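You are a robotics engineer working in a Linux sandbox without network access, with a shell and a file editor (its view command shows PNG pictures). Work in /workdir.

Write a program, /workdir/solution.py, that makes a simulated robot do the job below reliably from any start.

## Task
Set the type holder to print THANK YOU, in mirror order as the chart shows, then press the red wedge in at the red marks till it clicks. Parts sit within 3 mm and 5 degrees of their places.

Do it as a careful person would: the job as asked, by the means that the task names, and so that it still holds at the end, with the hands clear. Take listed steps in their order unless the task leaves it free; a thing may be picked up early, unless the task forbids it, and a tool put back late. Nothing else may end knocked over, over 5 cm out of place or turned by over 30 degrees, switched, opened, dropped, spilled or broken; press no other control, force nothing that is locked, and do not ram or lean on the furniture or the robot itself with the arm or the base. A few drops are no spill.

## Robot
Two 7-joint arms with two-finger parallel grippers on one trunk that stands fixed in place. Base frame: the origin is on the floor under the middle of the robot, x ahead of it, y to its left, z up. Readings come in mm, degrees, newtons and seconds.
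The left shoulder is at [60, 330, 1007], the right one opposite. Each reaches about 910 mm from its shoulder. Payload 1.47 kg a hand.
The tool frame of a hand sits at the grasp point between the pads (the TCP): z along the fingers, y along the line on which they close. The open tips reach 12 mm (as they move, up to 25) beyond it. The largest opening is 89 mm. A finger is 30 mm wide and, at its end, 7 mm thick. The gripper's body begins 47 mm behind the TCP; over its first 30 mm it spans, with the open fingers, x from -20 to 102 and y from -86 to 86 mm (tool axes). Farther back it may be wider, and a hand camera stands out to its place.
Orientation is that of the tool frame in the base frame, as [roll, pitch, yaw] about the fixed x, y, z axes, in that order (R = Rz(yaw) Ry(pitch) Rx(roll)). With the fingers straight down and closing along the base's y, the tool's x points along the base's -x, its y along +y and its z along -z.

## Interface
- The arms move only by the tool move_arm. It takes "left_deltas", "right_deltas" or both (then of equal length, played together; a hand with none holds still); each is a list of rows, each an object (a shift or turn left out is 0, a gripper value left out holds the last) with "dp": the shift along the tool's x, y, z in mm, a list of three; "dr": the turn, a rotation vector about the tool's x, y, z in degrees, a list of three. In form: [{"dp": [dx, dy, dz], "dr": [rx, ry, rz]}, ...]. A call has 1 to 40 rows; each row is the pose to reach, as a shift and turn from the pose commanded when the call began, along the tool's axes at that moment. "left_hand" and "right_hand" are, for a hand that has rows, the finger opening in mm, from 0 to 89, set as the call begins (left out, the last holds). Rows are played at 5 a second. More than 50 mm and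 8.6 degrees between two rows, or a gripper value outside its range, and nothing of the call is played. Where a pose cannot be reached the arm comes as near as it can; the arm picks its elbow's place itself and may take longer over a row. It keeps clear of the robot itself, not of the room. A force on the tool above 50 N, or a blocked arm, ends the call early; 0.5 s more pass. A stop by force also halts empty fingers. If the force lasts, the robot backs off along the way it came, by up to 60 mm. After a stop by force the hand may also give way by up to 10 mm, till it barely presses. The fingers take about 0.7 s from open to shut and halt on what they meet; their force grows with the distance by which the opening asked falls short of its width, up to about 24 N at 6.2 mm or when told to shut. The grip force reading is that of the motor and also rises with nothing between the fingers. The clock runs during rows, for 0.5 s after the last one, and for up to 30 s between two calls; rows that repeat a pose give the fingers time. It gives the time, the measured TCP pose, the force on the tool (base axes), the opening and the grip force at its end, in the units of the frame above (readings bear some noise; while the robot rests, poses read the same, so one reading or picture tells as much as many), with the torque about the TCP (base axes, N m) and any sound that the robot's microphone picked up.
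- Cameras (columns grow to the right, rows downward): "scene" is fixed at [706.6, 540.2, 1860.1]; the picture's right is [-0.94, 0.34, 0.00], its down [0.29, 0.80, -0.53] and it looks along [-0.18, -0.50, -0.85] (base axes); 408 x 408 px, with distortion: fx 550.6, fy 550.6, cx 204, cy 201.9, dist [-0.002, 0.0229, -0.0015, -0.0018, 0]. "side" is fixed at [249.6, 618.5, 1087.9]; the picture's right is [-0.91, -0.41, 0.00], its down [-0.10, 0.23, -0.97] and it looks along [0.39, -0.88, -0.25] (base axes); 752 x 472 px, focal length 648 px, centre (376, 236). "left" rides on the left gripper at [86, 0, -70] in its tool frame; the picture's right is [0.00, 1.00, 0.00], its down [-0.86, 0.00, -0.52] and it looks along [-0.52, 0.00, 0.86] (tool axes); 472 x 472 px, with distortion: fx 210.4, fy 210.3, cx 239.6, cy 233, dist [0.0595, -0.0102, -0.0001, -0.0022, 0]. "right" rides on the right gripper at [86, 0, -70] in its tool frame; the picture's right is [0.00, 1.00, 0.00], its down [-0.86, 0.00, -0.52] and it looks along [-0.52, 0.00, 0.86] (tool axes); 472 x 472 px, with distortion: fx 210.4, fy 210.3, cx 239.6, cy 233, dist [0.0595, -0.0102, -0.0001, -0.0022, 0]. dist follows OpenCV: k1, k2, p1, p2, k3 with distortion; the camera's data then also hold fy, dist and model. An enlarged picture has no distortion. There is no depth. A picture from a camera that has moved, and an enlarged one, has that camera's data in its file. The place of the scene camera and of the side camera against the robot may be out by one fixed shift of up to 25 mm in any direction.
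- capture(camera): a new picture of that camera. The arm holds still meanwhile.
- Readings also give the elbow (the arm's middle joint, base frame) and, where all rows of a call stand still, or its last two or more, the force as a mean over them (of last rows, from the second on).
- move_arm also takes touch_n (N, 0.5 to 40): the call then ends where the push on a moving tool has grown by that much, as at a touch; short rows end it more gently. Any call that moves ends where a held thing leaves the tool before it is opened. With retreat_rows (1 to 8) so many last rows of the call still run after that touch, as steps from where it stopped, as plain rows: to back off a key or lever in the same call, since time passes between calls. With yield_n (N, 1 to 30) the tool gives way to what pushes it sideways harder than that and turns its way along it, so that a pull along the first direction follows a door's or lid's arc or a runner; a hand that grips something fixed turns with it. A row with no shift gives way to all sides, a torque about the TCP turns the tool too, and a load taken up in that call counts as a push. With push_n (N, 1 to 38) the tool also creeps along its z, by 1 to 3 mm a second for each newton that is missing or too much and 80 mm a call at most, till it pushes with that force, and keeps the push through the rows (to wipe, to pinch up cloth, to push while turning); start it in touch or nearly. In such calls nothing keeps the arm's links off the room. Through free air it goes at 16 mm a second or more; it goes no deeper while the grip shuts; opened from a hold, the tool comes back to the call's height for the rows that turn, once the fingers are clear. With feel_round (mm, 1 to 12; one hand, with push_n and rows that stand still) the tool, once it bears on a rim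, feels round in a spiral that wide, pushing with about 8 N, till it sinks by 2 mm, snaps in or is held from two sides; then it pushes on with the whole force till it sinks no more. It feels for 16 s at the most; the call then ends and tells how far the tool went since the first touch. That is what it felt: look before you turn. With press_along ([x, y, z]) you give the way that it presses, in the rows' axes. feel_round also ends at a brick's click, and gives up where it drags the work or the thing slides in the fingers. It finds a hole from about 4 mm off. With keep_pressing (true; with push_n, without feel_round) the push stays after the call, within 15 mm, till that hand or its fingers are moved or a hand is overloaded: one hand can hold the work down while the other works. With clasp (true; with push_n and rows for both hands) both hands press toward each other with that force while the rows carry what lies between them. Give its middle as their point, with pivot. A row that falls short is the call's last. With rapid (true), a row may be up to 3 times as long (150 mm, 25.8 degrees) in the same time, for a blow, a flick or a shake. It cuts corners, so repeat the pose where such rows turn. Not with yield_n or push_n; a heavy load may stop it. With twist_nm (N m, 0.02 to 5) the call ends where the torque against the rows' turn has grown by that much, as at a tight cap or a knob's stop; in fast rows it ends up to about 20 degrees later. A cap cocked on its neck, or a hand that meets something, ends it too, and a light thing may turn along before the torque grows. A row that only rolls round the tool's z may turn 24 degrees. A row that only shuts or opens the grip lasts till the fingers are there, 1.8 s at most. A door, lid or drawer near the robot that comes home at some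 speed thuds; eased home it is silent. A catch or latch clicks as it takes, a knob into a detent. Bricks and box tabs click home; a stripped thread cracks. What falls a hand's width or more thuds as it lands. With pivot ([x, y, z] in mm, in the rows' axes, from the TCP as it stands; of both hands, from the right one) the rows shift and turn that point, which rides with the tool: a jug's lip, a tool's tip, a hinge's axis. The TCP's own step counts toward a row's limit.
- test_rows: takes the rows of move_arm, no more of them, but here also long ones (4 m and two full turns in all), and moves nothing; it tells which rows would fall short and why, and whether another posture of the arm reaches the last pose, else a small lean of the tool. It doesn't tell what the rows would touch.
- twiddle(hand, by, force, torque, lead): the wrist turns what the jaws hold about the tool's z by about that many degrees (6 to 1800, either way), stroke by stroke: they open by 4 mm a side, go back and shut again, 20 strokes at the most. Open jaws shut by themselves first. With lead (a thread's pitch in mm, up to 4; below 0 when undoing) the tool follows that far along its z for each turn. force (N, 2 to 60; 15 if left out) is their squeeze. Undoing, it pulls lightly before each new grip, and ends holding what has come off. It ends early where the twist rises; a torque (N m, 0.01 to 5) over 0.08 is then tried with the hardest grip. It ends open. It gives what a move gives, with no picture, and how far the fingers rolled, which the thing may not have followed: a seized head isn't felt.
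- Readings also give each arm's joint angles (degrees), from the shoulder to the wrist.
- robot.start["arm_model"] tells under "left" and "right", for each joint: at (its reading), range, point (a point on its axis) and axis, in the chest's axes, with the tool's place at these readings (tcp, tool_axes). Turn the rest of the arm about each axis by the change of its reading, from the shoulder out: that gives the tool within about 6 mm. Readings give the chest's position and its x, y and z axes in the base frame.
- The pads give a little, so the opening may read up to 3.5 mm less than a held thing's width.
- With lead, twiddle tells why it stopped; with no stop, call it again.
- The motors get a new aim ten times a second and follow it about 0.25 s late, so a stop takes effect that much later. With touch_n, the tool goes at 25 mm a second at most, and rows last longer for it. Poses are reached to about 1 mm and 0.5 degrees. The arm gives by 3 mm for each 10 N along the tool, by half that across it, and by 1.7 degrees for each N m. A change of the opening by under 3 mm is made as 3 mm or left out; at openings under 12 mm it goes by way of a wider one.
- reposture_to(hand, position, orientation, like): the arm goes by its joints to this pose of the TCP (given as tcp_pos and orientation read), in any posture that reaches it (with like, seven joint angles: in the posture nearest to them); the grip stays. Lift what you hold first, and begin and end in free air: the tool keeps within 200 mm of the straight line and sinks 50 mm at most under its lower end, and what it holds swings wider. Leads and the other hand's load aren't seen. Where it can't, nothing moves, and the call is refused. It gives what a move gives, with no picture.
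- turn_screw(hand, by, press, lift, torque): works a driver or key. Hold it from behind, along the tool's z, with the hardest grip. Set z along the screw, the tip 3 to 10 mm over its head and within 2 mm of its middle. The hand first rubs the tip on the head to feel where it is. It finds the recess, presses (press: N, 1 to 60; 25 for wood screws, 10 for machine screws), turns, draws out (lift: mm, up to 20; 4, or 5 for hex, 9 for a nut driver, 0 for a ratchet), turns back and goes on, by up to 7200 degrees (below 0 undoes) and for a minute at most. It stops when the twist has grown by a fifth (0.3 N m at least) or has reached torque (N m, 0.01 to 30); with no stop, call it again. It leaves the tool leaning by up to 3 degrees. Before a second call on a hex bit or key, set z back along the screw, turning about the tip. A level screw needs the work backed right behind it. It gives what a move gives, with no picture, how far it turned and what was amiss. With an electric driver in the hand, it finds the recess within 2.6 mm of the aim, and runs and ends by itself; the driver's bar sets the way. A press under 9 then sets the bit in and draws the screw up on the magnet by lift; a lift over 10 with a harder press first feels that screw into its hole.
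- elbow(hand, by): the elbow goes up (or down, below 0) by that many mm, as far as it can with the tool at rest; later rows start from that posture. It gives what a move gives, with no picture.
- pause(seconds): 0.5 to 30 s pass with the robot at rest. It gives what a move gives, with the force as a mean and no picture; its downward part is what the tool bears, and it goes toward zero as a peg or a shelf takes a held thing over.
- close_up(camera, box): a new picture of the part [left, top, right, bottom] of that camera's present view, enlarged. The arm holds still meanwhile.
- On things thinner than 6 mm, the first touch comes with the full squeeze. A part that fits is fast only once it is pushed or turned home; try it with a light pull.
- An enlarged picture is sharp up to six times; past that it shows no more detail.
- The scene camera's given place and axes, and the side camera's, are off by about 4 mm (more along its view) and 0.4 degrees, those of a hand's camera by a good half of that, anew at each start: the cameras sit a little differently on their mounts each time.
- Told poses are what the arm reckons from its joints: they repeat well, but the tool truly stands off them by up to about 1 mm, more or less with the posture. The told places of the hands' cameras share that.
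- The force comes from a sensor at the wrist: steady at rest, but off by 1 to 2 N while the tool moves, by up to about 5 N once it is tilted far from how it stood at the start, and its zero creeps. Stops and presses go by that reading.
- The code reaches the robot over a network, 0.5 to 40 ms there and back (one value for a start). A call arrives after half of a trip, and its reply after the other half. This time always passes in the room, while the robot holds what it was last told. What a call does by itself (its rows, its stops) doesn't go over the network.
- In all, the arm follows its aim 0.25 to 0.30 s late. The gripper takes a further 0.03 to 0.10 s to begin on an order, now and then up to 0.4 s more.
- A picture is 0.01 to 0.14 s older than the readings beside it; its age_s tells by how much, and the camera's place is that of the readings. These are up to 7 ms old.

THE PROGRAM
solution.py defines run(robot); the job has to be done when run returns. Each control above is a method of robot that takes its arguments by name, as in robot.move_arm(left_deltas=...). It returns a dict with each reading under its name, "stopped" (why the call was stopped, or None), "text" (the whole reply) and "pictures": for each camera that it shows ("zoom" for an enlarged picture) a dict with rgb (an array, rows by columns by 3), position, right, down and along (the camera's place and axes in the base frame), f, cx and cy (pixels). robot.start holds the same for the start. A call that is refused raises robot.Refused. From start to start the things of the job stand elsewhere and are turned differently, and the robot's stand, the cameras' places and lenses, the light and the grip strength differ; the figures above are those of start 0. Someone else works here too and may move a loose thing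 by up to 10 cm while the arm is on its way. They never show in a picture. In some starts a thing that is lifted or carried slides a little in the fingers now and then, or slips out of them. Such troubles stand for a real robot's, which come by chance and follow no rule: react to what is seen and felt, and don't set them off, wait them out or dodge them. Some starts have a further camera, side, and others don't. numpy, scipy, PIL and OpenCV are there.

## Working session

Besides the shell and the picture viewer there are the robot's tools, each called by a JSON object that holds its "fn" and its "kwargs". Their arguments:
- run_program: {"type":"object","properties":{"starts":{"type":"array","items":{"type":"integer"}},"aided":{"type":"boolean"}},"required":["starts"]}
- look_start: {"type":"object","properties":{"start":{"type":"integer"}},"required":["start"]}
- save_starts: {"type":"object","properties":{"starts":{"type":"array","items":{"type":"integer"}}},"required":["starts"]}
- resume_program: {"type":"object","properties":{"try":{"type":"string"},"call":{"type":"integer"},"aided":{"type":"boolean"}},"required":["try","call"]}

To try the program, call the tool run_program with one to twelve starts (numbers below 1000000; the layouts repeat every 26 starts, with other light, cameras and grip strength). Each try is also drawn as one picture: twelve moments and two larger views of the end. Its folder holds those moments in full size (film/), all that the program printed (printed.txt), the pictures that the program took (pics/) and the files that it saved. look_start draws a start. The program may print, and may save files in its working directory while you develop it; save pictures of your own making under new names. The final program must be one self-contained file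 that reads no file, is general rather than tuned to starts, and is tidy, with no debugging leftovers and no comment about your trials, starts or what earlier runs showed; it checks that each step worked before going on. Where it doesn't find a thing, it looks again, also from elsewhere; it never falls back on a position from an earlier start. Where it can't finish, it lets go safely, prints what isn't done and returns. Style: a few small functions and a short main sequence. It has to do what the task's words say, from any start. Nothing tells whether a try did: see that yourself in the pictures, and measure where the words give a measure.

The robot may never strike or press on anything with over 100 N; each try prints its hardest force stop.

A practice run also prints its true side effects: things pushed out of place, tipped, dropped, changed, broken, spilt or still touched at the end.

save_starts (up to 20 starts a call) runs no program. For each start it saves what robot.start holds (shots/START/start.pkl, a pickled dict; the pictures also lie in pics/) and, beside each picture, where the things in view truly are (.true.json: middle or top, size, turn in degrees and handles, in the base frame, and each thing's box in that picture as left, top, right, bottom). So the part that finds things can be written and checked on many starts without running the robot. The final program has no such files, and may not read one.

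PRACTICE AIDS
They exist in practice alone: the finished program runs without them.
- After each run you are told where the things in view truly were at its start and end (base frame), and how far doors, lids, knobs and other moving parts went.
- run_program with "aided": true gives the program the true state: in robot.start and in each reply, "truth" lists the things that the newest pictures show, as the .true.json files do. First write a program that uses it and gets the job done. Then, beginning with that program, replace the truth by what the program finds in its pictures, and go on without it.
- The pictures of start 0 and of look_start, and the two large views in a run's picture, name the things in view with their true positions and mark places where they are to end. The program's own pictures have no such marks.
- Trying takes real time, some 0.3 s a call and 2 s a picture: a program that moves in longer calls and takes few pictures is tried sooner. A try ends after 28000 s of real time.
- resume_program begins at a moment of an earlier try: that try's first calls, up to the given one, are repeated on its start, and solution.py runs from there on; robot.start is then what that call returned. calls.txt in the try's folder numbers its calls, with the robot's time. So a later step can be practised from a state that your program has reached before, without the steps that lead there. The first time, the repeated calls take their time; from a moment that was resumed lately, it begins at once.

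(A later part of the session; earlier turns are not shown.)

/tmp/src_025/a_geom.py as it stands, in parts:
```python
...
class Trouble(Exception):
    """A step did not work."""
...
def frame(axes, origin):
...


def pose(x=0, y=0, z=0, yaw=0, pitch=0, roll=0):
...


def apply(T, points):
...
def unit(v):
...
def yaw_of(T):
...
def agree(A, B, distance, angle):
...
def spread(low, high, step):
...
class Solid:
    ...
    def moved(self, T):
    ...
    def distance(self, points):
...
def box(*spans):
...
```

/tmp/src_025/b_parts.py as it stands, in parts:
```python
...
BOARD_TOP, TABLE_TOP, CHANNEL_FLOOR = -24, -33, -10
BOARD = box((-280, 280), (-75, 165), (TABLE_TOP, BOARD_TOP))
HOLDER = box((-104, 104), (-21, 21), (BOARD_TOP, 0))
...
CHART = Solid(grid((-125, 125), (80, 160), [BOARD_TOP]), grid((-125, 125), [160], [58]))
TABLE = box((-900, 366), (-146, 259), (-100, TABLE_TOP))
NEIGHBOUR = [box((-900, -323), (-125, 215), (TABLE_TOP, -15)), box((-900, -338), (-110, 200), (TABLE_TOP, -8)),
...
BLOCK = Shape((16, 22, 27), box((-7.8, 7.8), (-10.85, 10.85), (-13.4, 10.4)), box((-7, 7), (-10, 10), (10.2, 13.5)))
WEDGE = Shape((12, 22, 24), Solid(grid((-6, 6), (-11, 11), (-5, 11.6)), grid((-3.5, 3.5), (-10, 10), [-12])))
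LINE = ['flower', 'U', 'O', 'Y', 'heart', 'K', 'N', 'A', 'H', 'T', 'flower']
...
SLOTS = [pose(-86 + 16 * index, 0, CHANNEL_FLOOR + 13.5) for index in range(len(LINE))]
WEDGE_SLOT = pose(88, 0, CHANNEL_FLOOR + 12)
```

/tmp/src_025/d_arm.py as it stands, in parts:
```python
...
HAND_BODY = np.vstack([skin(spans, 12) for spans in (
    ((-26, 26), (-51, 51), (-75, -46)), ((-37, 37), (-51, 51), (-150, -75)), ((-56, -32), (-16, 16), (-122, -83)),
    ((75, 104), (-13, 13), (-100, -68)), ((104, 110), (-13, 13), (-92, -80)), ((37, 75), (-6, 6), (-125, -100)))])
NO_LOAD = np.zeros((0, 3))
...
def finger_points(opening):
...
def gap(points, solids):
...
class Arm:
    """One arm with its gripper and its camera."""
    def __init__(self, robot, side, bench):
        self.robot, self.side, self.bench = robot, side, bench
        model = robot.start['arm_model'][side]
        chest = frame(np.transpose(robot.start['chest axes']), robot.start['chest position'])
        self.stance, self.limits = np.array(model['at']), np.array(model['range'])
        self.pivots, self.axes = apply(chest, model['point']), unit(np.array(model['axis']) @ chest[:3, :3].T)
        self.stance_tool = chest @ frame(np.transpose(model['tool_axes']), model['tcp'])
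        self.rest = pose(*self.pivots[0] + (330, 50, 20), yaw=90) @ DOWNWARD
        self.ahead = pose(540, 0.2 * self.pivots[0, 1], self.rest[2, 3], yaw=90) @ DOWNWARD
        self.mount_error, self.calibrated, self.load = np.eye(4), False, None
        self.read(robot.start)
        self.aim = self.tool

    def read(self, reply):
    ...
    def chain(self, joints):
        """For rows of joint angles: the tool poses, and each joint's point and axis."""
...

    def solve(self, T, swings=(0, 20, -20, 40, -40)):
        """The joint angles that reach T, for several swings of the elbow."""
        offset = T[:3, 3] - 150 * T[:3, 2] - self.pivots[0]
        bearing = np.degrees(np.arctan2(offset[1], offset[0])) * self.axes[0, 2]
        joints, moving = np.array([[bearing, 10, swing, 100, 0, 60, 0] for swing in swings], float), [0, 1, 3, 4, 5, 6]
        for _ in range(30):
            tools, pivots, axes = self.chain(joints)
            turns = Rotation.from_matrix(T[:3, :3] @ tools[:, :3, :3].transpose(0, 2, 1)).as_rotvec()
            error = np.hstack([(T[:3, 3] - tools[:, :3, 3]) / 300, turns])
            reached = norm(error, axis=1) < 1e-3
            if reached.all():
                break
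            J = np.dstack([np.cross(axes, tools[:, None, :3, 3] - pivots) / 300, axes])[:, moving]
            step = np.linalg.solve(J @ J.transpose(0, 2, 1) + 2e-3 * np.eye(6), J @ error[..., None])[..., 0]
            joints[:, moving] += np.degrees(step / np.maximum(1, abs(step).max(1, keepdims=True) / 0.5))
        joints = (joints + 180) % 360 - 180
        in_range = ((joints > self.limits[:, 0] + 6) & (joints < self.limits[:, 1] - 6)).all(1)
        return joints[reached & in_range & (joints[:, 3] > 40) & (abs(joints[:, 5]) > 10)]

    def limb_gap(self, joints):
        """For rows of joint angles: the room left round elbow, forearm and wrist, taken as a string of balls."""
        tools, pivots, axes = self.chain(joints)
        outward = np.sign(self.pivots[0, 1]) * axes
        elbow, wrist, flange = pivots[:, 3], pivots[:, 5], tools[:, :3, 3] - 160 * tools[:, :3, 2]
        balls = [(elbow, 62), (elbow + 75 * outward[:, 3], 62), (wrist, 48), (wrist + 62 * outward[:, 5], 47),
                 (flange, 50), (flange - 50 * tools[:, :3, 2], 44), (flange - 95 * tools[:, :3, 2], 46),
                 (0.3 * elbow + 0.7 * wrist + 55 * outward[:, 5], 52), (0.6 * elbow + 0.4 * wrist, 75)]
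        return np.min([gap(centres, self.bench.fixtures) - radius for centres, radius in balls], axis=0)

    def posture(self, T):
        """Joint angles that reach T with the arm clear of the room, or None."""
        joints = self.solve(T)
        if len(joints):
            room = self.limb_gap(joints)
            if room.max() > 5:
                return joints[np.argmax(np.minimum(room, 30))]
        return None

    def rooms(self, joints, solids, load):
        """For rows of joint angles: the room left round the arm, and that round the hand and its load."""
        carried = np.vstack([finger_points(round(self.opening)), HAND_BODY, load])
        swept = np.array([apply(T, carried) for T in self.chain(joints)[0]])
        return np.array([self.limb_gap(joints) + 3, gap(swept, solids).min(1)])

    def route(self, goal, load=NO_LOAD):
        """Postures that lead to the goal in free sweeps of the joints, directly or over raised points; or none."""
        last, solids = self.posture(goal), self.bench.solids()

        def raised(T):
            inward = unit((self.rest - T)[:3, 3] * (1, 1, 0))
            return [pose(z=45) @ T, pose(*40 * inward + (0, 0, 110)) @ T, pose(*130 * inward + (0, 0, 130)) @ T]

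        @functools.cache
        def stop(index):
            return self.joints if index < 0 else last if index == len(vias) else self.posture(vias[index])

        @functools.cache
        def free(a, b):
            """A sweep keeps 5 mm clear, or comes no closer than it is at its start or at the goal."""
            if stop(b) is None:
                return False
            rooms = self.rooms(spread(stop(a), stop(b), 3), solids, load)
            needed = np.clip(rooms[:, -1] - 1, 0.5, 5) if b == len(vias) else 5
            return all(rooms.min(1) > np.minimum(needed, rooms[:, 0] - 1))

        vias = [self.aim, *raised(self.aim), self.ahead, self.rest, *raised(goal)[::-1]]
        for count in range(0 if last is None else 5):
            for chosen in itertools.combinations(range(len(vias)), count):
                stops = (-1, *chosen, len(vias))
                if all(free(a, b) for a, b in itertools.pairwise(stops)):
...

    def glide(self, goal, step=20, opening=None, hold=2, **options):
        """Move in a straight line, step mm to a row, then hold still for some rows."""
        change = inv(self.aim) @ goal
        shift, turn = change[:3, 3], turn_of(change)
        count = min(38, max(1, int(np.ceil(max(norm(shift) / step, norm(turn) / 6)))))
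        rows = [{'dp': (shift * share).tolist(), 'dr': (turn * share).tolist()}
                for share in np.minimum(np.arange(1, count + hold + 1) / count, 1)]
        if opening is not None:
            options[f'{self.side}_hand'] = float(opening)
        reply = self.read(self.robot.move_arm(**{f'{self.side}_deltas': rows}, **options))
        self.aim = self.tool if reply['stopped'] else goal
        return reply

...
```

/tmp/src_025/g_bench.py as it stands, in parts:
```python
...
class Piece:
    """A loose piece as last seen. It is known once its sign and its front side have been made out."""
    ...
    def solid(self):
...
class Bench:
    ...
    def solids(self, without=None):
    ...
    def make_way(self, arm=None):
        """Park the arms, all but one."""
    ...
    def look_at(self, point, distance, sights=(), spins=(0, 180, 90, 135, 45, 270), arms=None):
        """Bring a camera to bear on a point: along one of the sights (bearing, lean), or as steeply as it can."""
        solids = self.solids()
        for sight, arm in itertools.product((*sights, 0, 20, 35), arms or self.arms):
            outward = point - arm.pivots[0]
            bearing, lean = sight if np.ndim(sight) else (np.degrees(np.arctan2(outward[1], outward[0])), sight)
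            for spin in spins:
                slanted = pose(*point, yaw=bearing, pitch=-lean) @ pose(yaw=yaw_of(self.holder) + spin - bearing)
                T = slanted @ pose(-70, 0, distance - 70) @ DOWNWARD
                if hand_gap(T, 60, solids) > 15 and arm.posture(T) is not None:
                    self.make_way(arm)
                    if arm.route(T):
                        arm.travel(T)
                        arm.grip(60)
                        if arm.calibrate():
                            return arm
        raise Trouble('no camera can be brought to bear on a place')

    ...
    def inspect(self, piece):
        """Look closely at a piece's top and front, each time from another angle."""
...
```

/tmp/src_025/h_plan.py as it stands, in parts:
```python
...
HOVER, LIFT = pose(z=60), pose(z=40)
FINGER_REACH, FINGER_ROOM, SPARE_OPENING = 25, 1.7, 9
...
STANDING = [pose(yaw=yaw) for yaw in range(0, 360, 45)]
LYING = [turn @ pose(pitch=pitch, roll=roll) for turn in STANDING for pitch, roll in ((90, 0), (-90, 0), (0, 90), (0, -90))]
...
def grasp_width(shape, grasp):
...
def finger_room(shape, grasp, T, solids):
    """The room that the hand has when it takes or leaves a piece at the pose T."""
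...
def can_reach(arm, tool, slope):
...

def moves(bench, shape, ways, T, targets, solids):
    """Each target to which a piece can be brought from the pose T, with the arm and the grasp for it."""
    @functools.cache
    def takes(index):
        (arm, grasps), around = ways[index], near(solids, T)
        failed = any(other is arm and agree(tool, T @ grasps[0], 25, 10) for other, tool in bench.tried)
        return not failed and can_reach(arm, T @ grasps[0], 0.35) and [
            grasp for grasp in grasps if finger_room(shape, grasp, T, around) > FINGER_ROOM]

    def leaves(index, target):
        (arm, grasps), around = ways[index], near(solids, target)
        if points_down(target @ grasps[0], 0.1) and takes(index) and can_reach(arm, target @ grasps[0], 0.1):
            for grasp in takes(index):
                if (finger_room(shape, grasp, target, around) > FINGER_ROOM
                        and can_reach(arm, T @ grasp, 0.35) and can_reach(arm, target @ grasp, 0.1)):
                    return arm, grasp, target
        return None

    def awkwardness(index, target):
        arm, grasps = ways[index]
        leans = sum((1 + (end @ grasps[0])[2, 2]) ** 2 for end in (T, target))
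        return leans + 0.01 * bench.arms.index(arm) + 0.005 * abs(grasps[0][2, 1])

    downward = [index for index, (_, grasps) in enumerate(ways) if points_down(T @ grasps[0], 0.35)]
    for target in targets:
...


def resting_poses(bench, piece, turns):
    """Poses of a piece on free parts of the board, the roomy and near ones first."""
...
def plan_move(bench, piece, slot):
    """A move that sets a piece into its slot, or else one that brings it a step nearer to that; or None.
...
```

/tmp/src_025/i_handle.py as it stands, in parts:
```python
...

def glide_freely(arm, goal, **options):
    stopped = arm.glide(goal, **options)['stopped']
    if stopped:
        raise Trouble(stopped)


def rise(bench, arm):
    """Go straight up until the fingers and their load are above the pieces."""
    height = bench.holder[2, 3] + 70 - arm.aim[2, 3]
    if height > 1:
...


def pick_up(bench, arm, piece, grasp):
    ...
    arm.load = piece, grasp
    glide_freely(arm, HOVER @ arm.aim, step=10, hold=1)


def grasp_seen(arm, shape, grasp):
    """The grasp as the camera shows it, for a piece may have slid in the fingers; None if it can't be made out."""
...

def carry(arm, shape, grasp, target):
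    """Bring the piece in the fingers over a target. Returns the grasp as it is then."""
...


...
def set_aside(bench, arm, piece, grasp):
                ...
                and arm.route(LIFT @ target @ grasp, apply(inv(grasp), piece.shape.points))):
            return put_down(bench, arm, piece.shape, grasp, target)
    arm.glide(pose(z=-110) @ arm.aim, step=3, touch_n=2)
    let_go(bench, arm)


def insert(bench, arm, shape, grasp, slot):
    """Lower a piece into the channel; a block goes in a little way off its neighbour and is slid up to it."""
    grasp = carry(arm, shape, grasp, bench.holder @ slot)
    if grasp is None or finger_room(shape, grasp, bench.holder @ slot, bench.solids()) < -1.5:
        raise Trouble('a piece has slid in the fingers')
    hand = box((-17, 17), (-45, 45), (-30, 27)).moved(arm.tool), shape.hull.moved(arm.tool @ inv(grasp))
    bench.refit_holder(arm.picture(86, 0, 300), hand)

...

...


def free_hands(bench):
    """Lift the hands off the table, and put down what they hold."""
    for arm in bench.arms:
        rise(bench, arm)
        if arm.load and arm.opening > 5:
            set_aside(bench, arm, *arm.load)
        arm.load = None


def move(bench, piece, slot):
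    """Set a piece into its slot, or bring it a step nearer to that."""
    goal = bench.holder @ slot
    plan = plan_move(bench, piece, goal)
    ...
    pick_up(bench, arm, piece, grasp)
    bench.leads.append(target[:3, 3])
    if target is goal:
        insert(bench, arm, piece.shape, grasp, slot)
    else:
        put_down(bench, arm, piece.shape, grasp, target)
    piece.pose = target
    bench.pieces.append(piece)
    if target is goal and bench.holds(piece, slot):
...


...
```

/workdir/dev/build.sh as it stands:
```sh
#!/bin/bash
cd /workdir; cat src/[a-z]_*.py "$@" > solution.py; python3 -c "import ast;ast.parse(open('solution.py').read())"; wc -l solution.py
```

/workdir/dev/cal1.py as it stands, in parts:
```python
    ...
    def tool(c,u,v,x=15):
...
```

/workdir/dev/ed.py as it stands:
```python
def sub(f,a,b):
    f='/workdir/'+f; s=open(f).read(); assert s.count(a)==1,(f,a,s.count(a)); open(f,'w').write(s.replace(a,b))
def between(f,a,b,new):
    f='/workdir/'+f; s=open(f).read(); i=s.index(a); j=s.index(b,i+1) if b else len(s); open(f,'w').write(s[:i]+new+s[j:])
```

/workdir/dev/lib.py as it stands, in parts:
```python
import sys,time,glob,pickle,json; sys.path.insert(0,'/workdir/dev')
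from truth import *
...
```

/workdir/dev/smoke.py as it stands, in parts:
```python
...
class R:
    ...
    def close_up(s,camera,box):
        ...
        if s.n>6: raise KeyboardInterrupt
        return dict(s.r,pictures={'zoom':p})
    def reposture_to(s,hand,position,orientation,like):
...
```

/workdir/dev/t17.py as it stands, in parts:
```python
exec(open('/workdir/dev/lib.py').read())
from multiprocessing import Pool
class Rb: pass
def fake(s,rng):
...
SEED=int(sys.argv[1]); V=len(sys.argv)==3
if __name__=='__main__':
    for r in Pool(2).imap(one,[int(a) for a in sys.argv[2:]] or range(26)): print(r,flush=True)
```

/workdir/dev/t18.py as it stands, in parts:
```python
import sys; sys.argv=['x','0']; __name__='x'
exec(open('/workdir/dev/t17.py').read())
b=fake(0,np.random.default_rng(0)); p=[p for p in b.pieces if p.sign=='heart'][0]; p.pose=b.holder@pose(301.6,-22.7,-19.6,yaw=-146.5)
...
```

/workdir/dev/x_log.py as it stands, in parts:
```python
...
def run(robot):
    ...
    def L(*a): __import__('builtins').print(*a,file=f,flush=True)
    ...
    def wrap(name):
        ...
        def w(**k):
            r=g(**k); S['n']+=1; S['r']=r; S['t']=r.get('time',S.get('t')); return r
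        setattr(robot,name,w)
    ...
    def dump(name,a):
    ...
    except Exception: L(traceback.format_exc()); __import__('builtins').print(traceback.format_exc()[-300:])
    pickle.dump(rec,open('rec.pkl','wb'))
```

```bash
cd /workdir && cat > /tmp/e.py <<'E'
exec(open('/workdir/dev/ed.py').read())
f='src/d_arm.py'
between(f,'    def solve(self','    def limb_gap','''    def adjust(self, joints, tools):
        """Bring rows of joint angles onto tool poses, keeping the elbow's swing. Returns them, and which are usable."""
        joints, moving = np.array(joints, float), [0, 1, 3, 4, 5, 6]
        for _ in range(30):
            present, pivots, axes = self.chain(joints)
            turns = Rotation.from_matrix(tools[..., :3, :3] @ present[:, :3, :3].transpose(0, 2, 1)).as_rotvec()
            error = np.hstack([(tools[..., :3, 3] - present[:, :3, 3]) / 300, turns])
            reached = norm(error, axis=1) < 1e-3
            if reached.all():
                break
            J = np.dstack([np.cross(axes, present[:, None, :3, 3] - pivots) / 300, axes])[:, moving]
            step = np.linalg.solve(J @ J.transpose(0, 2, 1) + 2e-3 * np.eye(6), J @ error[..., None])[..., 0]
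            joints[:, moving] += np.degrees(step / np.maximum(1, abs(step).max(1, keepdims=True) / 0.5))
        joints = (joints + 180) % 360 - 180
        in_range = ((joints > self.limits[:, 0] + 6) & (joints < self.limits[:, 1] - 6)).all(1)
        return joints, reached & in_range & (joints[:, 3] > 40)

''')
sub(f,"for centres, radius in balls], axis=0)\n","for centres, radius in balls], axis=0) - self.caution\n")
sub(f,"        self.mount_error, self.calibrated, self.load = np.eye(4), False, None\n","        self.mount_error, self.calibrated, self.load, self.caution = np.eye(4), False, None, 0\n")
between(f,'    def posture(self','    def glide','''    def posture(self, T):
        """Joint angles that reach T with the arm clear of the room, or None."""
        offset = T[:3, 3] - 150 * T[:3, 2] - self.pivots[0]
        bearing = np.degrees(np.arctan2(offset[1], offset[0])) * self.axes[0, 2]
        joints, usable = self.adjust([[bearing, 10, swing, 100, 0, 60, 0] for swing in (0, 20, -20, 40, -40)], T)
        joints = joints[usable & (abs(joints[:, 5]) > 10)]
        room = self.limb_gap(joints) if len(joints) else [0]
        return joints[np.argmax(np.minimum(room, 30))] if max(room) > 5 else None

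    def is_free(self, start, end, load, is_last):
        """Whether a sweep keeps arm, hand and load 5 mm clear, or as clear as at its start or at the way's end."""
        joints, carried = spread(start, end, 3), np.vstack([finger_points(round(self.opening)), HAND_BODY, load])
        swept = np.array([apply(T, carried) for T in self.chain(joints)[0]])
        rooms = np.array([self.limb_gap(joints) + 3, gap(swept, self.bench.solids()).min(1)])
        needed = np.clip(rooms[:, -1] - 1, 0.5, 5) if is_last else 5
        return all(rooms.min(1) > np.minimum(needed, rooms[:, 0] - 1))

    def route(self, goal, load=NO_LOAD):
        """Postures that lead to the goal in free sweeps of the joints, directly or over raised points; or none."""
        def raised(T):
            inward = unit((self.rest - T)[:3, 3] * (1, 1, 0))
            return [pose(z=45) @ T, pose(*40 * inward + (0, 0, 110)) @ T, pose(*130 * inward + (0, 0, 130)) @ T]

        @functools.cache
        def stop(index):
            return self.joints if index < 0 else self.posture([*vias, goal][index])

        @functools.cache
        def free(a, b):
            return stop(b) is not None and self.is_free(stop(a), stop(b), load, b == len(vias))

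        vias = [self.aim, *raised(self.aim), self.ahead, self.rest, *raised(goal)[::-1]]
        for count in range(0 if stop(len(vias)) is None else 5):
            for chosen in itertools.combinations(range(len(vias)), count):
                stops = (-1, *chosen, len(vias))
                if all(free(a, b) for a, b in itertools.pairwise(stops)):
                    return [stop(index) for index in stops]
        return []

    def escort(self, goal, load, track):
        """Postures that take the load along a track of four points and turn it between the middle two; or none."""
        last, stages = self.posture(goal), []
        if last is None:
            return []
        marks = np.hstack([track, [self.joints, self.joints, last, last]])
        for a, b in itertools.pairwise(marks):
            count = np.ceil(max(norm((b - a)[:3]) / 90, abs(b - a)[3:].max() / 40))
            stages += list(np.linspace(a, b, int(count) + 1)[1:])
        places, seeds = np.split(np.array(stages), [3], axis=1)
        tools = self.chain(seeds)[0]
        tools[:, :3, 3] = places - tools[:, :3, :3] @ load.mean(0)
        joints, usable = self.adjust(seeds, tools)
        postures = [self.joints, *joints]
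        free = (self.is_free(a, b, load, b is postures[-1]) for a, b in itertools.pairwise(postures))
        return postures if usable.all() and all(free) else []

    def sweep(self, joints, T=None, halvings=2):
        """Turn the joints to a posture, which gives the pose T; by halves if that is refused."""
        T = self.chain(joints[None])[0][0] if T is None else T
        try:
            reply = self.read(self.robot.reposture_to(
                hand=self.side, position=T[:3, 3].tolist(), like=joints.tolist(),
                orientation=Rotation.from_matrix(T[:3, :3]).as_euler('xyz', degrees=True).tolist()))
        except self.robot.Refused as refusal:
            if not halvings:
                raise Trouble(f'a move was refused: {refusal}') from None
            self.sweep((self.joints + joints) / 2, None, halvings - 1)
            return self.sweep(joints, T, halvings - 1)
        self.aim = self.tool if reply['stopped'] else T
        if reply['stopped']:
            self.caution += 10 * ('blocked' in reply['stopped'])
            raise Trouble(reply['stopped'])
        if abs(self.joints - joints).max() > 35:
            raise Trouble('the arm has taken another posture')

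    def travel(self, goal, load=NO_LOAD, tracks=()):
        """Go to a pose through free air, in stages so short that the arm keeps to the way that was checked."""
        postures = next(filter(None, (self.escort(goal, load, track) for track in tracks)), 0) or self.route(goal, load)
        if not postures:
            raise Trouble('there is no free way to a pose')
        stages = []
        for a, b in itertools.pairwise(postures):
            length = norm(np.diff(self.chain(spread(a, b, 10))[0][:, :3, 3], axis=0), axis=1).sum()
            count = 1 + int(max(length / (120 if len(load) else 300), abs(b - a).max() / 55))
            stages += list(np.linspace(a, b, count + 1)[1:])
        for joints in stages[:-1]:
            self.sweep(joints)
        self.sweep(stages[-1], goal)

''')
f='src/b_parts.py'
sub(f,"TABLE = box((-900, 366), (-146, 259), (-100, TABLE_TOP))","TABLE_EDGE = -146\nTABLE = box((-900, 366), (TABLE_EDGE, 259), (-100, TABLE_TOP))")
f='src/h_plan.py'
s=open('/workdir/'+f).read()
s+='''

def tracks(bench, start, goal):
    """Ways to carry a piece: straight or along the holder, and first those on which a slip would do the least harm."""
    (first, _, low), (last, _, high) = apply(inv(bench.holder), [start, goal]).clip(-250, 250)
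    middles = [np.array([start, goal]), *(apply(bench.holder, [(first, y, low), (last, y, high)]) for y in (-48, 48))]
    things = [piece.solid() for piece in bench.pieces] + [solid.moved(bench.holder) for solid in (HOLDER, CHART)]

    def risk(track):
        points = np.vstack([spread(a, b, 5)[1:] for a, b in itertools.pairwise(track)])
        _, inward, height = (apply(inv(bench.holder), points) - (0, TABLE_EDGE, TABLE_TOP)).T
        points[:, 2] = bench.holder[2, 3] - 10
        return height @ (0.1 + 8 * np.exp(-inward / 30) + np.exp(-gap(points, things).clip(10) / 15))

    return sorted((np.array([start, *middle + (0, 0, lift), goal]) for middle in middles for lift in (0, 20)), key=risk)
'''
open('/workdir/'+f,'w').write(s)
f='src/i_handle.py'
between(f,'def glide_freely','def rise','''def glide_freely(arm, goal, **options):
    stopped = arm.glide(goal, **options)['stopped']
    if stopped or not agree(arm.tool, goal, 4, 3):
        arm.aim = arm.tool
        raise Trouble(stopped or 'a pose was not reached')


''')
sub(f,"glide_freely(arm, HOVER @ arm.aim, step=10, hold=1)","glide_freely(arm, LIFT @ arm.aim, step=8, hold=1)")
between(f,'def carry','def insert','''def carry(bench, arm, target):
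    """Bring the piece in the fingers over a target. Returns the grasp as it is then, if it still suits the target."""
    piece, grasp = arm.load
    ways = tracks(bench, (arm.aim @ inv(grasp))[:3, 3], (LIFT @ target)[:3, 3])
    arm.travel(LIFT @ target @ grasp, apply(inv(grasp), piece.shape.points), ways)
    glide_freely(arm, arm.aim)
    if arm.opening < 5:
        raise Trouble('a piece has slipped out')
    seen = grasp_seen(arm, piece.shape, grasp)
    if seen is not None:
        arm.load = piece, seen
        if (not agree(seen, grasp, 2, 3) and arm.posture(target @ seen) is None
                or finger_room(piece.shape, seen, target, bench.solids()) < -1.5):
            raise Trouble('a piece has slid in the fingers')
    return seen


def let_go(bench, arm):
    arm.grip(arm.opening + SPARE_OPENING)
    arm.load = None
    rise(bench, arm)


def put_down(bench, arm, target):
    carry(bench, arm, target)
    goal = target @ arm.load[1]
    glide_freely(arm, pose(z=20) @ goal, hold=1)
    if not arm.glide(pose(z=4) @ goal, step=3, touch_n=3, hold=1)['stopped']:
        arm.glide(pose(z=-8) @ goal, step=0.7, touch_n=2)
    let_go(bench, arm)


def set_aside(bench, arm):
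    """Put what the fingers hold on a free part of the board, or failing that straight down."""
    (piece, grasp), solids = arm.load, bench.solids()
    for target in resting_poses(bench, piece, STANDING) + resting_poses(bench, piece, LYING):
        if (can_reach(arm, target @ grasp, 0.1) and finger_room(piece.shape, grasp, target, solids) > 0.5
                and arm.route(LIFT @ target @ grasp, apply(inv(grasp), piece.shape.points))):
            return put_down(bench, arm, target)
    arm.glide(pose(z=-110) @ arm.aim, step=3, touch_n=2)
    let_go(bench, arm)


''')
sub(f,'''def insert(bench, arm, shape, grasp, slot):''','''def insert(bench, arm, shape, slot):''')
sub(f,'''    grasp = carry(arm, shape, grasp, bench.holder @ slot)
    if grasp is None or finger_room(shape, grasp, bench.holder @ slot, bench.solids()) < -1.5:
        raise Trouble('a piece has slid in the fingers')
''','''    grasp = carry(bench, arm, bench.holder @ slot)
    if grasp is None:
        raise Trouble('the piece in the fingers is not to be made out')
''')
between(f,'def free_hands','def move','''def free_hands(bench):
    """Lift the hands off the table, put down what they hold, and note where that may be found."""
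    for arm in bench.arms:
        rise(bench, arm)
        if arm.load:
            if arm.opening > 5:
                set_aside(bench, arm)
            bench.leads.append(arm.tool[:3, 3])
        arm.load = None


''')
sub(f,"insert(bench, arm, piece.shape, grasp, slot)","insert(bench, arm, piece.shape, slot)")
sub(f,"put_down(bench, arm, piece.shape, grasp, target)\n    piece.pose","put_down(bench, arm, target)\n    piece.pose")
sub(f,"    bench.leads.append(target[:3, 3])\n    if target is goal:\n        insert(bench, arm, piece.shape, slot)\n    else:\n        put_down(bench, arm, target)\n    piece.pose = target\n",
      "    if target is goal:\n        insert(bench, arm, piece.shape, slot)\n    else:\n        put_down(bench, arm, target)\n    piece.pose, bench.leads = target, [target[:3, 3]]\n")
f='src/g_bench.py'
sub(f,'''        solids = self.solids()
        for sight, arm in itertools.product((*sights, 0, 20, 35), arms or self.arms):''','''        solids, off_the_wall = self.solids(), [(yaw_of(self.holder) + bearing, 40) for bearing in (45, 0)]
        for sight, arm in itertools.product((*sights, 0, 20, 35, *off_the_wall), arms or self.arms):''')
E
python3 /tmp/e.py && cat > dev/fake.py <<'E'
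exec(open('/workdir/dev/lib.py').read())
src=open('/workdir/dev/t17.py').read(); exec(src[src.index('from multi'):src.index('def one')])
def teleport(b):
    """offline: sweeps just set the state"""
    def sweep(self,joints,T=None,halvings=0):
        self.trail.append((self.joints,joints)); self.joints=np.array(joints); self.aim=self.tool=self.chain(joints[None])[0][0]
    Arm.sweep=sweep
    def grip(self,o): self.opening=o
    Arm.grip=grip; Arm.calibrate=lambda self:True
    for a in b.arms: a.trail=[]; a.calibrated=True
    b.make_way()
def put(a,T):
    j=a.posture(T)
    if j is None: return False
    a.joints=j; a.aim=a.tool=T; return True
E
cat > dev/t27.py <<'E'
exec(open('/workdir/dev/fake.py').read())
def one(s):
    b=fake(s,np.random.default_rng(s+SEED)); teleport(b); out=[]; t0=time.time(); H=inv(b.holder)
    for sign,slot in [*zip(LINE,SLOTS),('wedge',WEDGE_SLOT)]:
        slot=b.holder@slot; P=[p for p in b.pieces if p.sign==sign and p not in b.line]
        if not P: continue
        p=min(P,key=lambda p:norm(p.place-slot[:3,3]))
        for k in range(5):
            plan=plan_move(b,p,slot)
            if not plan: out.append((s,sign,'NOPLAN')); p.pose=slot; break
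            a,g,T=plan; b.pieces.remove(p); a.opening=grasp_width(p.shape,g)
            if not put(a,LIFT@p.pose@g): out.append((s,sign,'NOLIFT'))
            else:
                load=apply(inv(g),p.shape.points); ways=tracks(b,(LIFT@p.pose)[:3,3],(LIFT@T)[:3,3]); t1=time.time()
                ok=[bool(a.escort(LIFT@T@g,load,w)) for w in ways]; a.trail=[]
                try: a.travel(LIFT@T@g,load,ways)
                except Trouble as e: out.append((s,sign,str(e)))
                else:
                    path=np.vstack([(H@a.chain(spread(x,y,3))[0]@inv(g))[:,:3,3] for x,y in a.trail]); i=ok.index(True) if any(ok) else -1
                    out.append((s,sign,i,len(a.trail),path[0].round().tolist(),apply(H,ways[i][1:3]).round()[:,1:].tolist(),path[-1].round().tolist(),'out %.0f'%(min(path[0,1],path[-1,1])-path[:,1].min()),'top %.0f'%path[:,2].max(),'t%.1f'%(time.time()-t1)))
            put(a,a.rest); p.pose=T; b.pieces.append(p)
            if T is slot: break
        b.line.append(p)
    return out
SEED=int(sys.argv[1])
if __name__=='__main__':
    for r in Pool(2).imap(one,[int(a) for a in sys.argv[2:]] or range(26)):
        for x in r: print(*x,flush=True)
E
export OMP_NUM_THREADS=1; time python3 dev/t27.py 0 2 25
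```

```text
2 flower 0 4 [61.0, -57.0, 30.0] [[-57.0, 30.0], [0.0, 44.0]] [-86.0, 0.0, 41.0] out 0 top 41 t1.1
2 U 0 3 [-229.0, 52.0, 29.0] [[52.0, 30.0], [-50.0, 29.0]] [-240.0, -50.0, 27.0] out 0 top 29 t0.6
2 U 0 2 [-240.0, -50.0, 29.0] [[-50.0, 29.0], [0.0, 44.0]] [-70.0, 0.0, 41.0] out 0 top 41 t0.3
2 O 0 7 [171.0, 43.0, 30.0] [[48.0, 30.0], [48.0, 44.0]] [-54.0, 0.0, 41.0] out 0 top 41 t1.3
2 Y 3 7 [-192.0, 30.0, 29.0] [[-48.0, 30.0], [-48.0, 44.0]] [-38.0, 0.0, 41.0] out 48 top 41 t1.1
2 heart 0 5 [165.0, -17.0, 29.0] [[48.0, 30.0], [48.0, 44.0]] [-22.0, 0.0, 41.0] out 0 top 41 t0.7
2 K 4 4 [-117.0, -105.0, 18.0] [[-105.0, 18.0], [-50.0, 29.0]] [160.0, -50.0, 27.0] out 0 top 27 t0.5
2 K 0 3 [160.0, -50.0, 29.0] [[-50.0, 29.0], [0.0, 44.0]] [-6.0, 0.0, 41.0] out 0 top 41 t0.8
2 N 0 3 [321.0, 135.0, 20.0] [[135.0, 20.0], [-50.0, 29.0]] [250.0, -50.0, 27.0] out 0 top 27 t0.7
2 N 0 6 [250.0, -50.0, 29.0] [[48.0, 29.0], [48.0, 44.0]] [10.0, 0.0, 41.0] out 0 top 41 t0.7
2 A 1 7 [-205.0, -106.0, 21.0] [[-48.0, 20.0], [-48.0, 44.0]] [26.0, 0.0, 41.0] out 0 top 41 t1.0
2 H 0 3 [72.0, -103.0, 21.0] [[-103.0, 20.0], [0.0, 44.0]] [42.0, 0.0, 41.0] out 0 top 41 t0.7
2 T 0 2 [-33.0, -110.0, 20.0] [[-110.0, 20.0], [0.0, 44.0]] [58.0, 0.0, 41.0] out 0 top 41 t0.4
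2 flower 0 3 [203.0, 108.0, 29.0] [[108.0, 30.0], [0.0, 44.0]] [74.0, 0.0, 41.0] out 0 top 41 t0.9
2 wedge 0 5 [56.0, 50.0, 22.0] [[48.0, 22.0], [48.0, 22.0]] [159.0, -51.0, 22.0] out 0 top 22 t0.5
2 wedge 0 5 [160.0, -50.0, 22.0] [[-50.0, 22.0], [-50.0, 28.0]] [160.0, -50.0, 29.0] out 1 top 29 t1.2
2 wedge 0 1 [160.0, -50.0, 28.0] [[-50.0, 28.0], [0.0, 42.0]] [88.0, 0.0, 43.0] out 0 top 43 t0.4
25 flower 1 7 [266.0, -109.0, 20.0] [[48.0, 40.0], [48.0, 64.0]] [-86.0, 0.0, 41.0] out 0 top 61 t0.9
25 U 0 2 [60.0, -116.0, 20.0] [[-116.0, 20.0], [0.0, 44.0]] [-70.0, 0.0, 41.0] out 0 top 41 t0.5
25 O 0 2 [45.0, -63.0, 29.0] [[-63.0, 30.0], [0.0, 44.0]] [-54.0, 0.0, 41.0] out 0 top 41 t0.6
25 Y 2 7 [-174.0, -24.0, 29.0] [[-24.0, 50.0], [0.0, 64.0]] [-38.0, 0.0, 41.0] out 0 top 61 t1.0
25 heart 0 4 [230.0, 109.0, 29.0] [[109.0, 30.0], [0.0, 44.0]] [-22.0, 0.0, 41.0] out 0 top 41 t0.7
25 K 1 6 [-169.0, -103.0, 15.0] [[-103.0, 15.0], [-50.0, 29.0]] [-160.0, -50.0, 27.0] out 0 top 27 t0.8
25 K 2 4 [-160.0, -50.0, 29.0] [[-48.0, 29.0], [-48.0, 44.0]] [-6.0, 0.0, 41.0] out 0 top 41 t0.3
25 N 0 5 [227.0, 38.0, 29.0] [[48.0, 30.0], [48.0, 44.0]] [10.0, 0.0, 41.0] out 0 top 41 t0.7
25 A 1 4 [-90.0, -57.0, 29.0] [[-48.0, 30.0], [-48.0, 44.0]] [26.0, 0.0, 41.0] out 0 top 41 t0.4
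25 H 0 2 [108.0, -110.0, 20.0] [[-110.0, 20.0], [0.0, 44.0]] [42.0, 0.0, 41.0] out 0 top 41 t0.5
25 T 1 6 [-261.0, -109.0, 20.0] [[-48.0, 20.0], [-48.0, 44.0]] [58.0, 0.0, 41.0] out 0 top 41 t0.5
25 flower 0 6 [298.0, 1.0, 20.0] [[1.0, 20.0], [-0.0, 44.0]] [74.0, 0.0, 41.0] out 0 top 41 t1.6
25 wedge 0 4 [173.0, 49.0, 22.0] [[49.0, 22.0], [-50.0, 22.0]] [159.0, -51.0, 22.0] out 0 top 22 t1.0
25 wedge 0 5 [160.0, -50.0, 22.0] [[-50.0, 22.0], [-50.0, 28.0]] [160.0, -50.0, 29.0] out 1 top 29 t1.3
25 wedge 0 1 [160.0, -50.0, 28.0] [[-50.0, 28.0], [-0.0, 42.0]] [88.0, 0.0, 43.0] out 0 top 43 t0.3
real	1m12.186s
user	1m57.389s
sys	0m0.191s
```

```bash
cd /workdir && cat > /tmp/e.py <<'E'
exec(open('/workdir/dev/ed.py').read())
f='src/h_plan.py'
sub(f,"middles = [np.array([start, goal]), *(apply(bench.holder, [(first, y, low), (last, y, high)]) for y in (-48, 48))]",
 "middles = np.array([start, goal]), apply(bench.holder, [(first, -48, low), (last, -48, high)])")
sub(f,"straight or along the holder, and first","straight or in front of the holder, and first")
E
python3 /tmp/e.py; cat > dev/t28.py <<'E'
exec(open('/workdir/dev/fake.py').read())
def scene(seed,mode):
    rng=np.random.default_rng(seed); s=seed%26
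    b=fake(s,rng); teleport(b); order=[*zip(LINE,SLOTS),('wedge',WEDGE_SLOT)]; k=rng.integers(12)
    for i,(sign,slot) in enumerate(order[:k+1]):
        P=[p for p in b.pieces if p.sign==sign and p not in b.line]
        if not P:
            P=[Piece(WEDGE if sign=='wedge' else BLOCK,b.holder@pose(0,-50))]; P[0].sign=sign; P[0].known=True; b.pieces+=P
        p=P[0]
        if i<k: p.pose=b.holder@slot; b.line.append(p)
    home=apply(inv(b.holder),p.place); old=inv(b.holder)@p.pose
    for _ in range(1000):
        if mode=='drop':
            u=rng.uniform(); c=(1-u)*home[:2]+u*slot[:2,3]+rng.normal(0,25,2)
            R=pose(yaw=rng.uniform(0,360))@[pose(),pose(pitch=90),pose(pitch=90),pose(roll=90),pose(roll=180)][rng.integers(5)]
        else:
            a=rng.uniform(0,6.283); c=home[:2]+rng.uniform(30,100)*np.array([np.cos(a),np.sin(a)])
            R=pose(yaw=rng.uniform(0,360))@frame(old[:3,:3],0)
        if not(-310<c[0]<350 and -135<c[1]<240): continue
        d=BOARD.distance(np.array([*c,-28])); 
        if abs(c[0])<280 and -75<c[1]<165: lv=BOARD_TOP
        else: lv=TABLE_TOP
        T=b.holder@pose(*c,lv-apply(R,p.shape.hull.corners)[:,2].min()+0.01)@R
        pts=apply(T,p.shape.points); pts=pts[pts[:,2]>b.holder[2,3]+lv+3]
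        if gap(pts,b.solids(without=p)).min()>(0.5 if mode=='drop' else 2.5): break
    p.pose=T
    return b,p,b.holder@slot,s
def one(seed):
    b,p,slot,s=scene(seed,MODE); H=inv(b.holder); A=H@p.pose; t0=time.time()
    txt=f'{seed} L{s} {p.sign} {A[:2,3].round()} y{yaw_of(A):.0f} up{A[2,:3].round().astype(int)}'
    b.confirm=lambda *a:None
    try: b.inspect(p)
    except Trouble as e: txt+=' NOLOOK'
    for k in range(6):
        plan=plan_move(b,p,slot)
        if not plan: txt+=f' NOPLAN{k} near %.0f'%gap(p.place+(0,0,0),[q.solid() for q in b.pieces if q is not p]); break
        a,g,T=plan
        try:
            b.make_way(a); a.opening=grasp_width(p.shape,g)+9; a.travel(HOVER@p.pose@g); b.pieces.remove(p); a.opening-=9
            if not put(a,LIFT@p.pose@g): txt+=' NOLIFT'
            a.travel(LIFT@T@g,apply(inv(g),p.shape.points),tracks(b,(LIFT@p.pose)[:3,3],(LIFT@T)[:3,3]))
        except Trouble as e: txt+=' NOWAY '+str(e)[:20]; break
        put(a,HOVER@T@g); p.pose=T; b.pieces.append(p)
        if T is slot: break
    else: txt+=' NOEND'
    return txt+f' n{k+1} t{time.time()-t0:.0f}'
if __name__=='__main__':
    MODE=sys.argv[1]
    for r in Pool(2).imap(one,range(int(sys.argv[2]),int(sys.argv[3]))): print(r,flush=True)
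E
export OMP_NUM_THREADS=1; time timeout 560 python3 dev/t28.py drop 0 150 > /tmp/drop.txt; wc -l /tmp/drop.txt; grep NO /tmp/drop.txt
```

```text
131 /tmp/drop.txt
3 L3 O [-73.  37.] y141 up[ 0  0 -1] NOPLAN0 near 26 n1 t16
5 L5 K [-143.  189.] y-125 up[0 1 0] NOPLAN0 near 108 n1 t20
26 L0 T [-71. -49.] y-160 up[ 0  0 -1] NOPLAN0 near 11 n1 t40
35 L9 wedge [126.  -5.] y163 up[ 0  0 -1] NOPLAN0 near 44 n1 t95
real	9m20.010s
user	0m0.335s
sys	0m0.056s
```

```bash
cd /workdir && cat > /tmp/e.py <<'E'
exec(open('/workdir/dev/ed.py').read())
f='dev/x_log.py'
sub(f,"            r=g(**k); S['n']+=1;","""            t0=S.get('t',0); r0=S.get('r',robot.start)
            try: r=g(**k)
            except robot.Refused as e:
                L(S['n'],'REFUSED',name,str(e)[:80],np.array(r0.get(k.get('hand','right')+'_joint angles')),np.array(k.get('like'))); raise
            if name=='reposture_to':
                key=k['hand']+'_joint angles'; sw.append((S['n']+1,k['hand'],S.get(key,robot.start[key]),k['like'],r[key],r['time']-t0,r['stopped']))
            for key in ('left_joint angles','right_joint angles'): S[key]=r.get(key,S.get(key))
            S['n']+=1;""")
sub(f,"rec=[]\n","rec=[]; sw=[]\n")
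sub(f,"    pickle.dump(rec,open('rec.pkl','wb'))","    pickle.dump(rec,open('rec.pkl','wb')); pickle.dump(sw,open('sweeps.pkl','wb'))")
E
python3 /tmp/e.py; bash dev/build.sh dev/x_log.py && python3 dev/smoke.py; export OMP_NUM_THREADS=1; (timeout 3000 python3 dev/t28.py move 200 500 > /tmp/move.txt 2>&1 &)
```

```text
1262 solution.py
smoke ok
```

{"fn": "run_program", "kwargs": {"starts": [48,51,54,66]}}

```text
start 48: the program ran to its end; ended at 3 s after 2 calls; force stops 0; side effects: none; picture: runs/030_start48/film.png
truly, at the start (base frame, mm): flower block middle [572.0, -249.0, 762.0], turned 153.0 degrees; letter u block middle [512.0, 21.0, 753.0], turned 12.0 degrees; letter o block middle [648.0, -550.0, 753.0], turned 80.0 degrees; letter y block middle [769.0, 20.0, 762.0], turned 21.0 degrees; heart block middle [584.0, -458.0, 762.0], turned -156.0 degrees; letter k block middle [587.0, 32.0, 762.0], turned 57.0 degrees; letter n block middle [520.0, -292.0, 753.0], turned 26.0 degrees; letter a block middle [544.0, -22.0, 753.0], turned -88.0 degrees; letter h block middle [552.0, -514.0, 753.0], turned 133.0 degrees; letter t block middle [558.0, -130.0, 762.0], turned 81.0 degrees; flower block middle [586.0, -368.0, 762.0], turned -124.0 degrees; red wedge middle [521.0, -243.0, 746.0], turned 116.0 degrees; type holder middle [631.0, -205.0, 761.0], turned -90.0 degrees; cream washer middle [542.0, 160.0, 758.0], turned -90.0 degrees; letter e block middle [646.0, 47.0, 762.0], turned -90.0 degrees; letter s block middle [646.0, -49.0, 762.0], turned -90.0 degrees
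truly, at the end (base frame, mm): flower block middle [572.0, -249.0, 762.0], turned 153.0 degrees; letter u block middle [512.0, 21.0, 753.0], turned 12.0 degrees; letter o block middle [648.0, -550.0, 753.0], turned 80.0 degrees; letter y block middle [769.0, 20.0, 762.0], turned 21.0 degrees; heart block middle [584.0, -458.0, 762.0], turned -156.0 degrees; letter k block middle [587.0, 32.0, 762.0], turned 57.0 degrees; letter n block middle [520.0, -292.0, 753.0], turned 26.0 degrees; letter a block middle [544.0, -22.0, 753.0], turned -88.0 degrees; letter h block middle [552.0, -514.0, 753.0], turned 133.0 degrees; letter t block middle [558.0, -130.0, 762.0], turned 81.0 degrees; flower block middle [586.0, -368.0, 762.0], turned -124.0 degrees; red wedge middle [521.0, -243.0, 746.0], turned 116.0 degrees; cream washer middle [542.0, 160.0, 758.0], turned -90.0 degrees; type holder middle [631.0, -205.0, 761.0], turned -90.0 degrees; cream washer middle [542.0, 220.0, 758.0], turned -90.0 degrees; yellow page middle [626.0, 189.0, 760.0], turned -90.0 degrees
es'; sw.append((S['n']+1,k['hand'],S.get(key,robot.start[key]),k['like'],r[key],r['time']-t0,r['stopped']))
                                                                                                              ~~~~~~~~~^~~
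TypeError: unsupported operand type(s) for -: 'float' and 'NoneType'

start 51: the program ran to its end; ended at 3 s after 2 calls; force stops 0; side effects: none; picture: runs/030_start51/film.png
truly, at the start (base frame, mm): flower block middle [682.0, -503.0, 753.0], turned 4.0 degrees; letter u block middle [565.0, -265.0, 753.0], turned -170.0 degrees; letter o block middle [618.0, -250.0, 762.0], turned -146.0 degrees; letter y block middle [657.0, -31.0, 762.0], turned 89.0 degrees; heart block middle [790.0, -435.0, 762.0], turned -133.0 degrees; letter k block middle [578.0, -36.0, 748.0], turned -18.0 degrees; letter n block middle [719.0, -432.0, 762.0], turned -179.0 degrees; letter a block middle [624.0, -115.0, 762.0], turned -109.0 degrees; letter h block middle [571.0, -313.0, 753.0], turned -149.0 degrees; letter t block middle [572.0, 56.0, 753.0], turned -83.0 degrees; flower block middle [572.0, -471.0, 753.0], turned -48.0 degrees; red wedge middle [730.0, -378.0, 755.0], turned 31.0 degrees; cream washer middle [592.0, 160.0, 758.0], turned -90.0 degrees; cream washer middle [592.0, 220.0, 758.0], turned -90.0 degrees; letter e block middle [696.0, 47.0, 762.0], turned -90.0 degrees; yellow page middle [676.0, 189.0, 760.0], turned -90.0 degrees
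truly, at the end (base frame, mm): flower block middle [682.0, -503.0, 753.0], turned 4.0 degrees; letter u block middle [565.0, -265.0, 753.0], turned -170.0 degrees; letter o block middle [618.0, -250.0, 762.0], turned -146.0 degrees; letter y block middle [657.0, -31.0, 762.0], turned 89.0 degrees; heart block middle [790.0, -435.0, 762.0], turned -133.0 degrees; letter k block middle [578.0, -36.0, 748.0], turned -18.0 degrees; letter n block middle [719.0, -432.0, 762.0], turned -179.0 degrees; letter a block middle [624.0, -115.0, 762.0], turned -109.0 degrees; letter h block middle [571.0, -313.0, 753.0], turned -149.0 degrees; letter t block middle [572.0, 56.0, 753.0], turned -83.0 degrees; flower block middle [572.0, -471.0, 753.0], turned -48.0 degrees; red wedge middle [730.0, -378.0, 755.0], turned 31.0 degrees; cream washer middle [592.0, 160.0, 758.0], turned -90.0 degrees; cream washer middle [592.0, 220.0, 758.0], turned -90.0 degrees; yellow page middle [676.0, 189.0, 760.0], turned -90.0 degrees; spacer strip middle [578.0, 349.0, 758.0], turned -90.0 degrees
es'; sw.append((S['n']+1,k['hand'],S.get(key,robot.start[key]),k['like'],r[key],r['time']-t0,r['stopped']))
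                                                                                                              ~~~~~~~~~^~~
TypeError: unsupported operand type(s) for -: 'float' and 'NoneType'

start 54: the program ran to its end; ended at 3 s after 2 calls; force stops 0; side effects: none; picture: runs/030_start54/film.png
truly, at the start (base frame, mm): flower block middle [574.0, -166.0, 762.0], turned 102.0 degrees; letter u block middle [683.0, 124.0, 762.0], turned -161.0 degrees; letter o block middle [674.0, -276.0, 762.0], turned 59.0 degrees; letter y block middle [661.0, 87.0, 762.0], turned 92.0 degrees; heart block middle [614.0, -270.0, 762.0], turned -167.0 degrees; letter k block middle [526.0, 12.0, 751.0], turned -81.0 degrees; letter n block middle [766.0, -426.0, 753.0], turned -10.0 degrees; letter a block middle [525.0, 100.0, 753.0], turned 100.0 degrees; letter h block middle [528.0, -177.0, 753.0], turned 8.0 degrees; letter t block middle [521.0, -72.0, 753.0], turned -111.0 degrees; flower block middle [739.0, -308.0, 762.0], turned -8.0 degrees; red wedge middle [681.0, -161.0, 755.0], turned -19.0 degrees; cream washer middle [542.0, 260.0, 758.0], turned -90.0 degrees; letter e block middle [646.0, 147.0, 762.0], turned -90.0 degrees; letter s block middle [646.0, 51.0, 762.0], turned -90.0 degrees; cream washer middle [542.0, 320.0, 758.0], turned -90.0 degrees
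truly, at the end (base frame, mm): flower block middle [574.0, -166.0, 762.0], turned 102.0 degrees; letter u block middle [683.0, 124.0, 762.0], turned -161.0 degrees; letter o block middle [674.0, -276.0, 762.0], turned 59.0 degrees; letter y block middle [661.0, 87.0, 762.0], turned 92.0 degrees; heart block middle [614.0, -270.0, 762.0], turned -167.0 degrees; letter k block middle [526.0, 12.0, 751.0], turned -81.0 degrees; letter n block middle [766.0, -426.0, 753.0], turned -10.0 degrees; letter a block middle [525.0, 100.0, 753.0], turned 100.0 degrees; letter h block middle [528.0, -177.0, 753.0], turned 8.0 degrees; letter t block middle [521.0, -72.0, 753.0], turned -111.0 degrees; flower block middle [739.0, -308.0, 762.0], turned -8.0 degrees; red wedge middle [681.0, -161.0, 755.0], turned -19.0 degrees; cream washer middle [542.0, 260.0, 758.0], turned -90.0 degrees; cream washer middle [542.0, 320.0, 758.0], turned -90.0 degrees; letter e block middle [646.0, 147.0, 762.0], turned -90.0 degrees; yellow page middle [626.0, 289.0, 760.0], turned -90.0 degrees
es'; sw.append((S['n']+1,k['hand'],S.get(key,robot.start[key]),k['like'],r[key],r['time']-t0,r['stopped']))
                                                                                                              ~~~~~~~~~^~~
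TypeError: unsupported operand type(s) for -: 'float' and 'NoneType'

start 66: the program ran to its end; ended at 3 s after 2 calls; force stops 0; side effects: none; picture: runs/030_start66/film.png
truly, at the start (base frame, mm): flower block middle [288.0, -510.0, 753.0], turned 125.0 degrees; letter u block middle [579.0, -361.0, 762.0], turned 18.0 degrees; letter o block middle [393.0, -761.0, 762.0], turned 30.0 degrees; letter y block middle [528.0, -303.0, 753.0], turned -26.0 degrees; heart block middle [266.0, -652.0, 762.0], turned 60.0 degrees; letter k block middle [371.0, -495.0, 762.0], turned -154.0 degrees; letter n block middle [388.0, -437.0, 748.0], turned 125.0 degrees; letter a block middle [648.0, -459.0, 762.0], turned -149.0 degrees; letter h block middle [348.0, -785.0, 762.0], turned 0.0 degrees; letter t block middle [426.0, -400.0, 753.0], turned 61.0 degrees; flower block middle [216.0, -653.0, 762.0], turned -20.0 degrees; red wedge middle [328.0, -479.0, 746.0], turned 161.0 degrees; cream washer middle [638.0, -199.0, 758.0], turned -135.0 degrees; cream washer middle [680.0, -157.0, 758.0], turned -135.0 degrees; type holder middle [443.0, -520.0, 761.0], turned -135.0 degrees
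truly, at the end (base frame, mm): flower block middle [288.0, -510.0, 753.0], turned 125.0 degrees; letter u block middle [579.0, -361.0, 762.0], turned 18.0 degrees; letter o block middle [393.0, -761.0, 762.0], turned 30.0 degrees; letter y block middle [528.0, -303.0, 753.0], turned -26.0 degrees; heart block middle [266.0, -652.0, 762.0], turned 60.0 degrees; letter k block middle [371.0, -495.0, 762.0], turned -154.0 degrees; letter n block middle [388.0, -437.0, 748.0], turned 125.0 degrees; letter a block middle [648.0, -459.0, 762.0], turned -149.0 degrees; letter h block middle [348.0, -785.0, 762.0], turned 0.0 degrees; letter t block middle [426.0, -400.0, 753.0], turned 61.0 degrees; flower block middle [216.0, -653.0, 762.0], turned -20.0 degrees; red wedge middle [328.0, -479.0, 746.0], turned 161.0 degrees; type holder middle [443.0, -520.0, 761.0], turned -135.0 degrees
es'; sw.append((S['n']+1,k['hand'],S.get(key,robot.start[key]),k['like'],r[key],r['time']-t0,r['stopped']))
                                                                                                              ~~~~~~~~~^~~
TypeError: unsupported operand type(s) for -: 'float' and 'NoneType'
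```

```bash
cd /workdir && cat > /tmp/e.py <<'E'
exec(open('/workdir/dev/ed.py').read())
f='dev/x_log.py'
sub(f,"t0=S.get('t',0); r0","t0=S.get('t') or 0; r0")
sub(f,"S.get(key,robot.start[key]),k['like']","S.get(key) or robot.start[key],k['like']")
sub(f,"np.array(r0.get(k.get('hand','right')+'_joint angles'))","np.array(S.get(k.get('hand','right')+'_joint angles'))")
f='dev/smoke.py'
sub(f,"return dict(s.r,pictures={'zoom':p})","return dict(pictures={'zoom':p})")
E
python3 /tmp/e.py; bash dev/build.sh dev/x_log.py && python3 dev/smoke.py; tail -3 /tmp/smoke/log.txt
```

```text
1262 solution.py
smoke ok
31   tr r [ 160. -238.  254.] y180.0 t0.0d [-16 -31  20 133  10  76 -91] 
33   tr l [  0. -70. 220.] y90.0 t0.0d [42 48  0 43  0 89 42] 
34   gl l [  0. -70. 220.] y90.0 t0.0d e [0. 0. 0.] F [0. 0. 0.] w 88.7   
```

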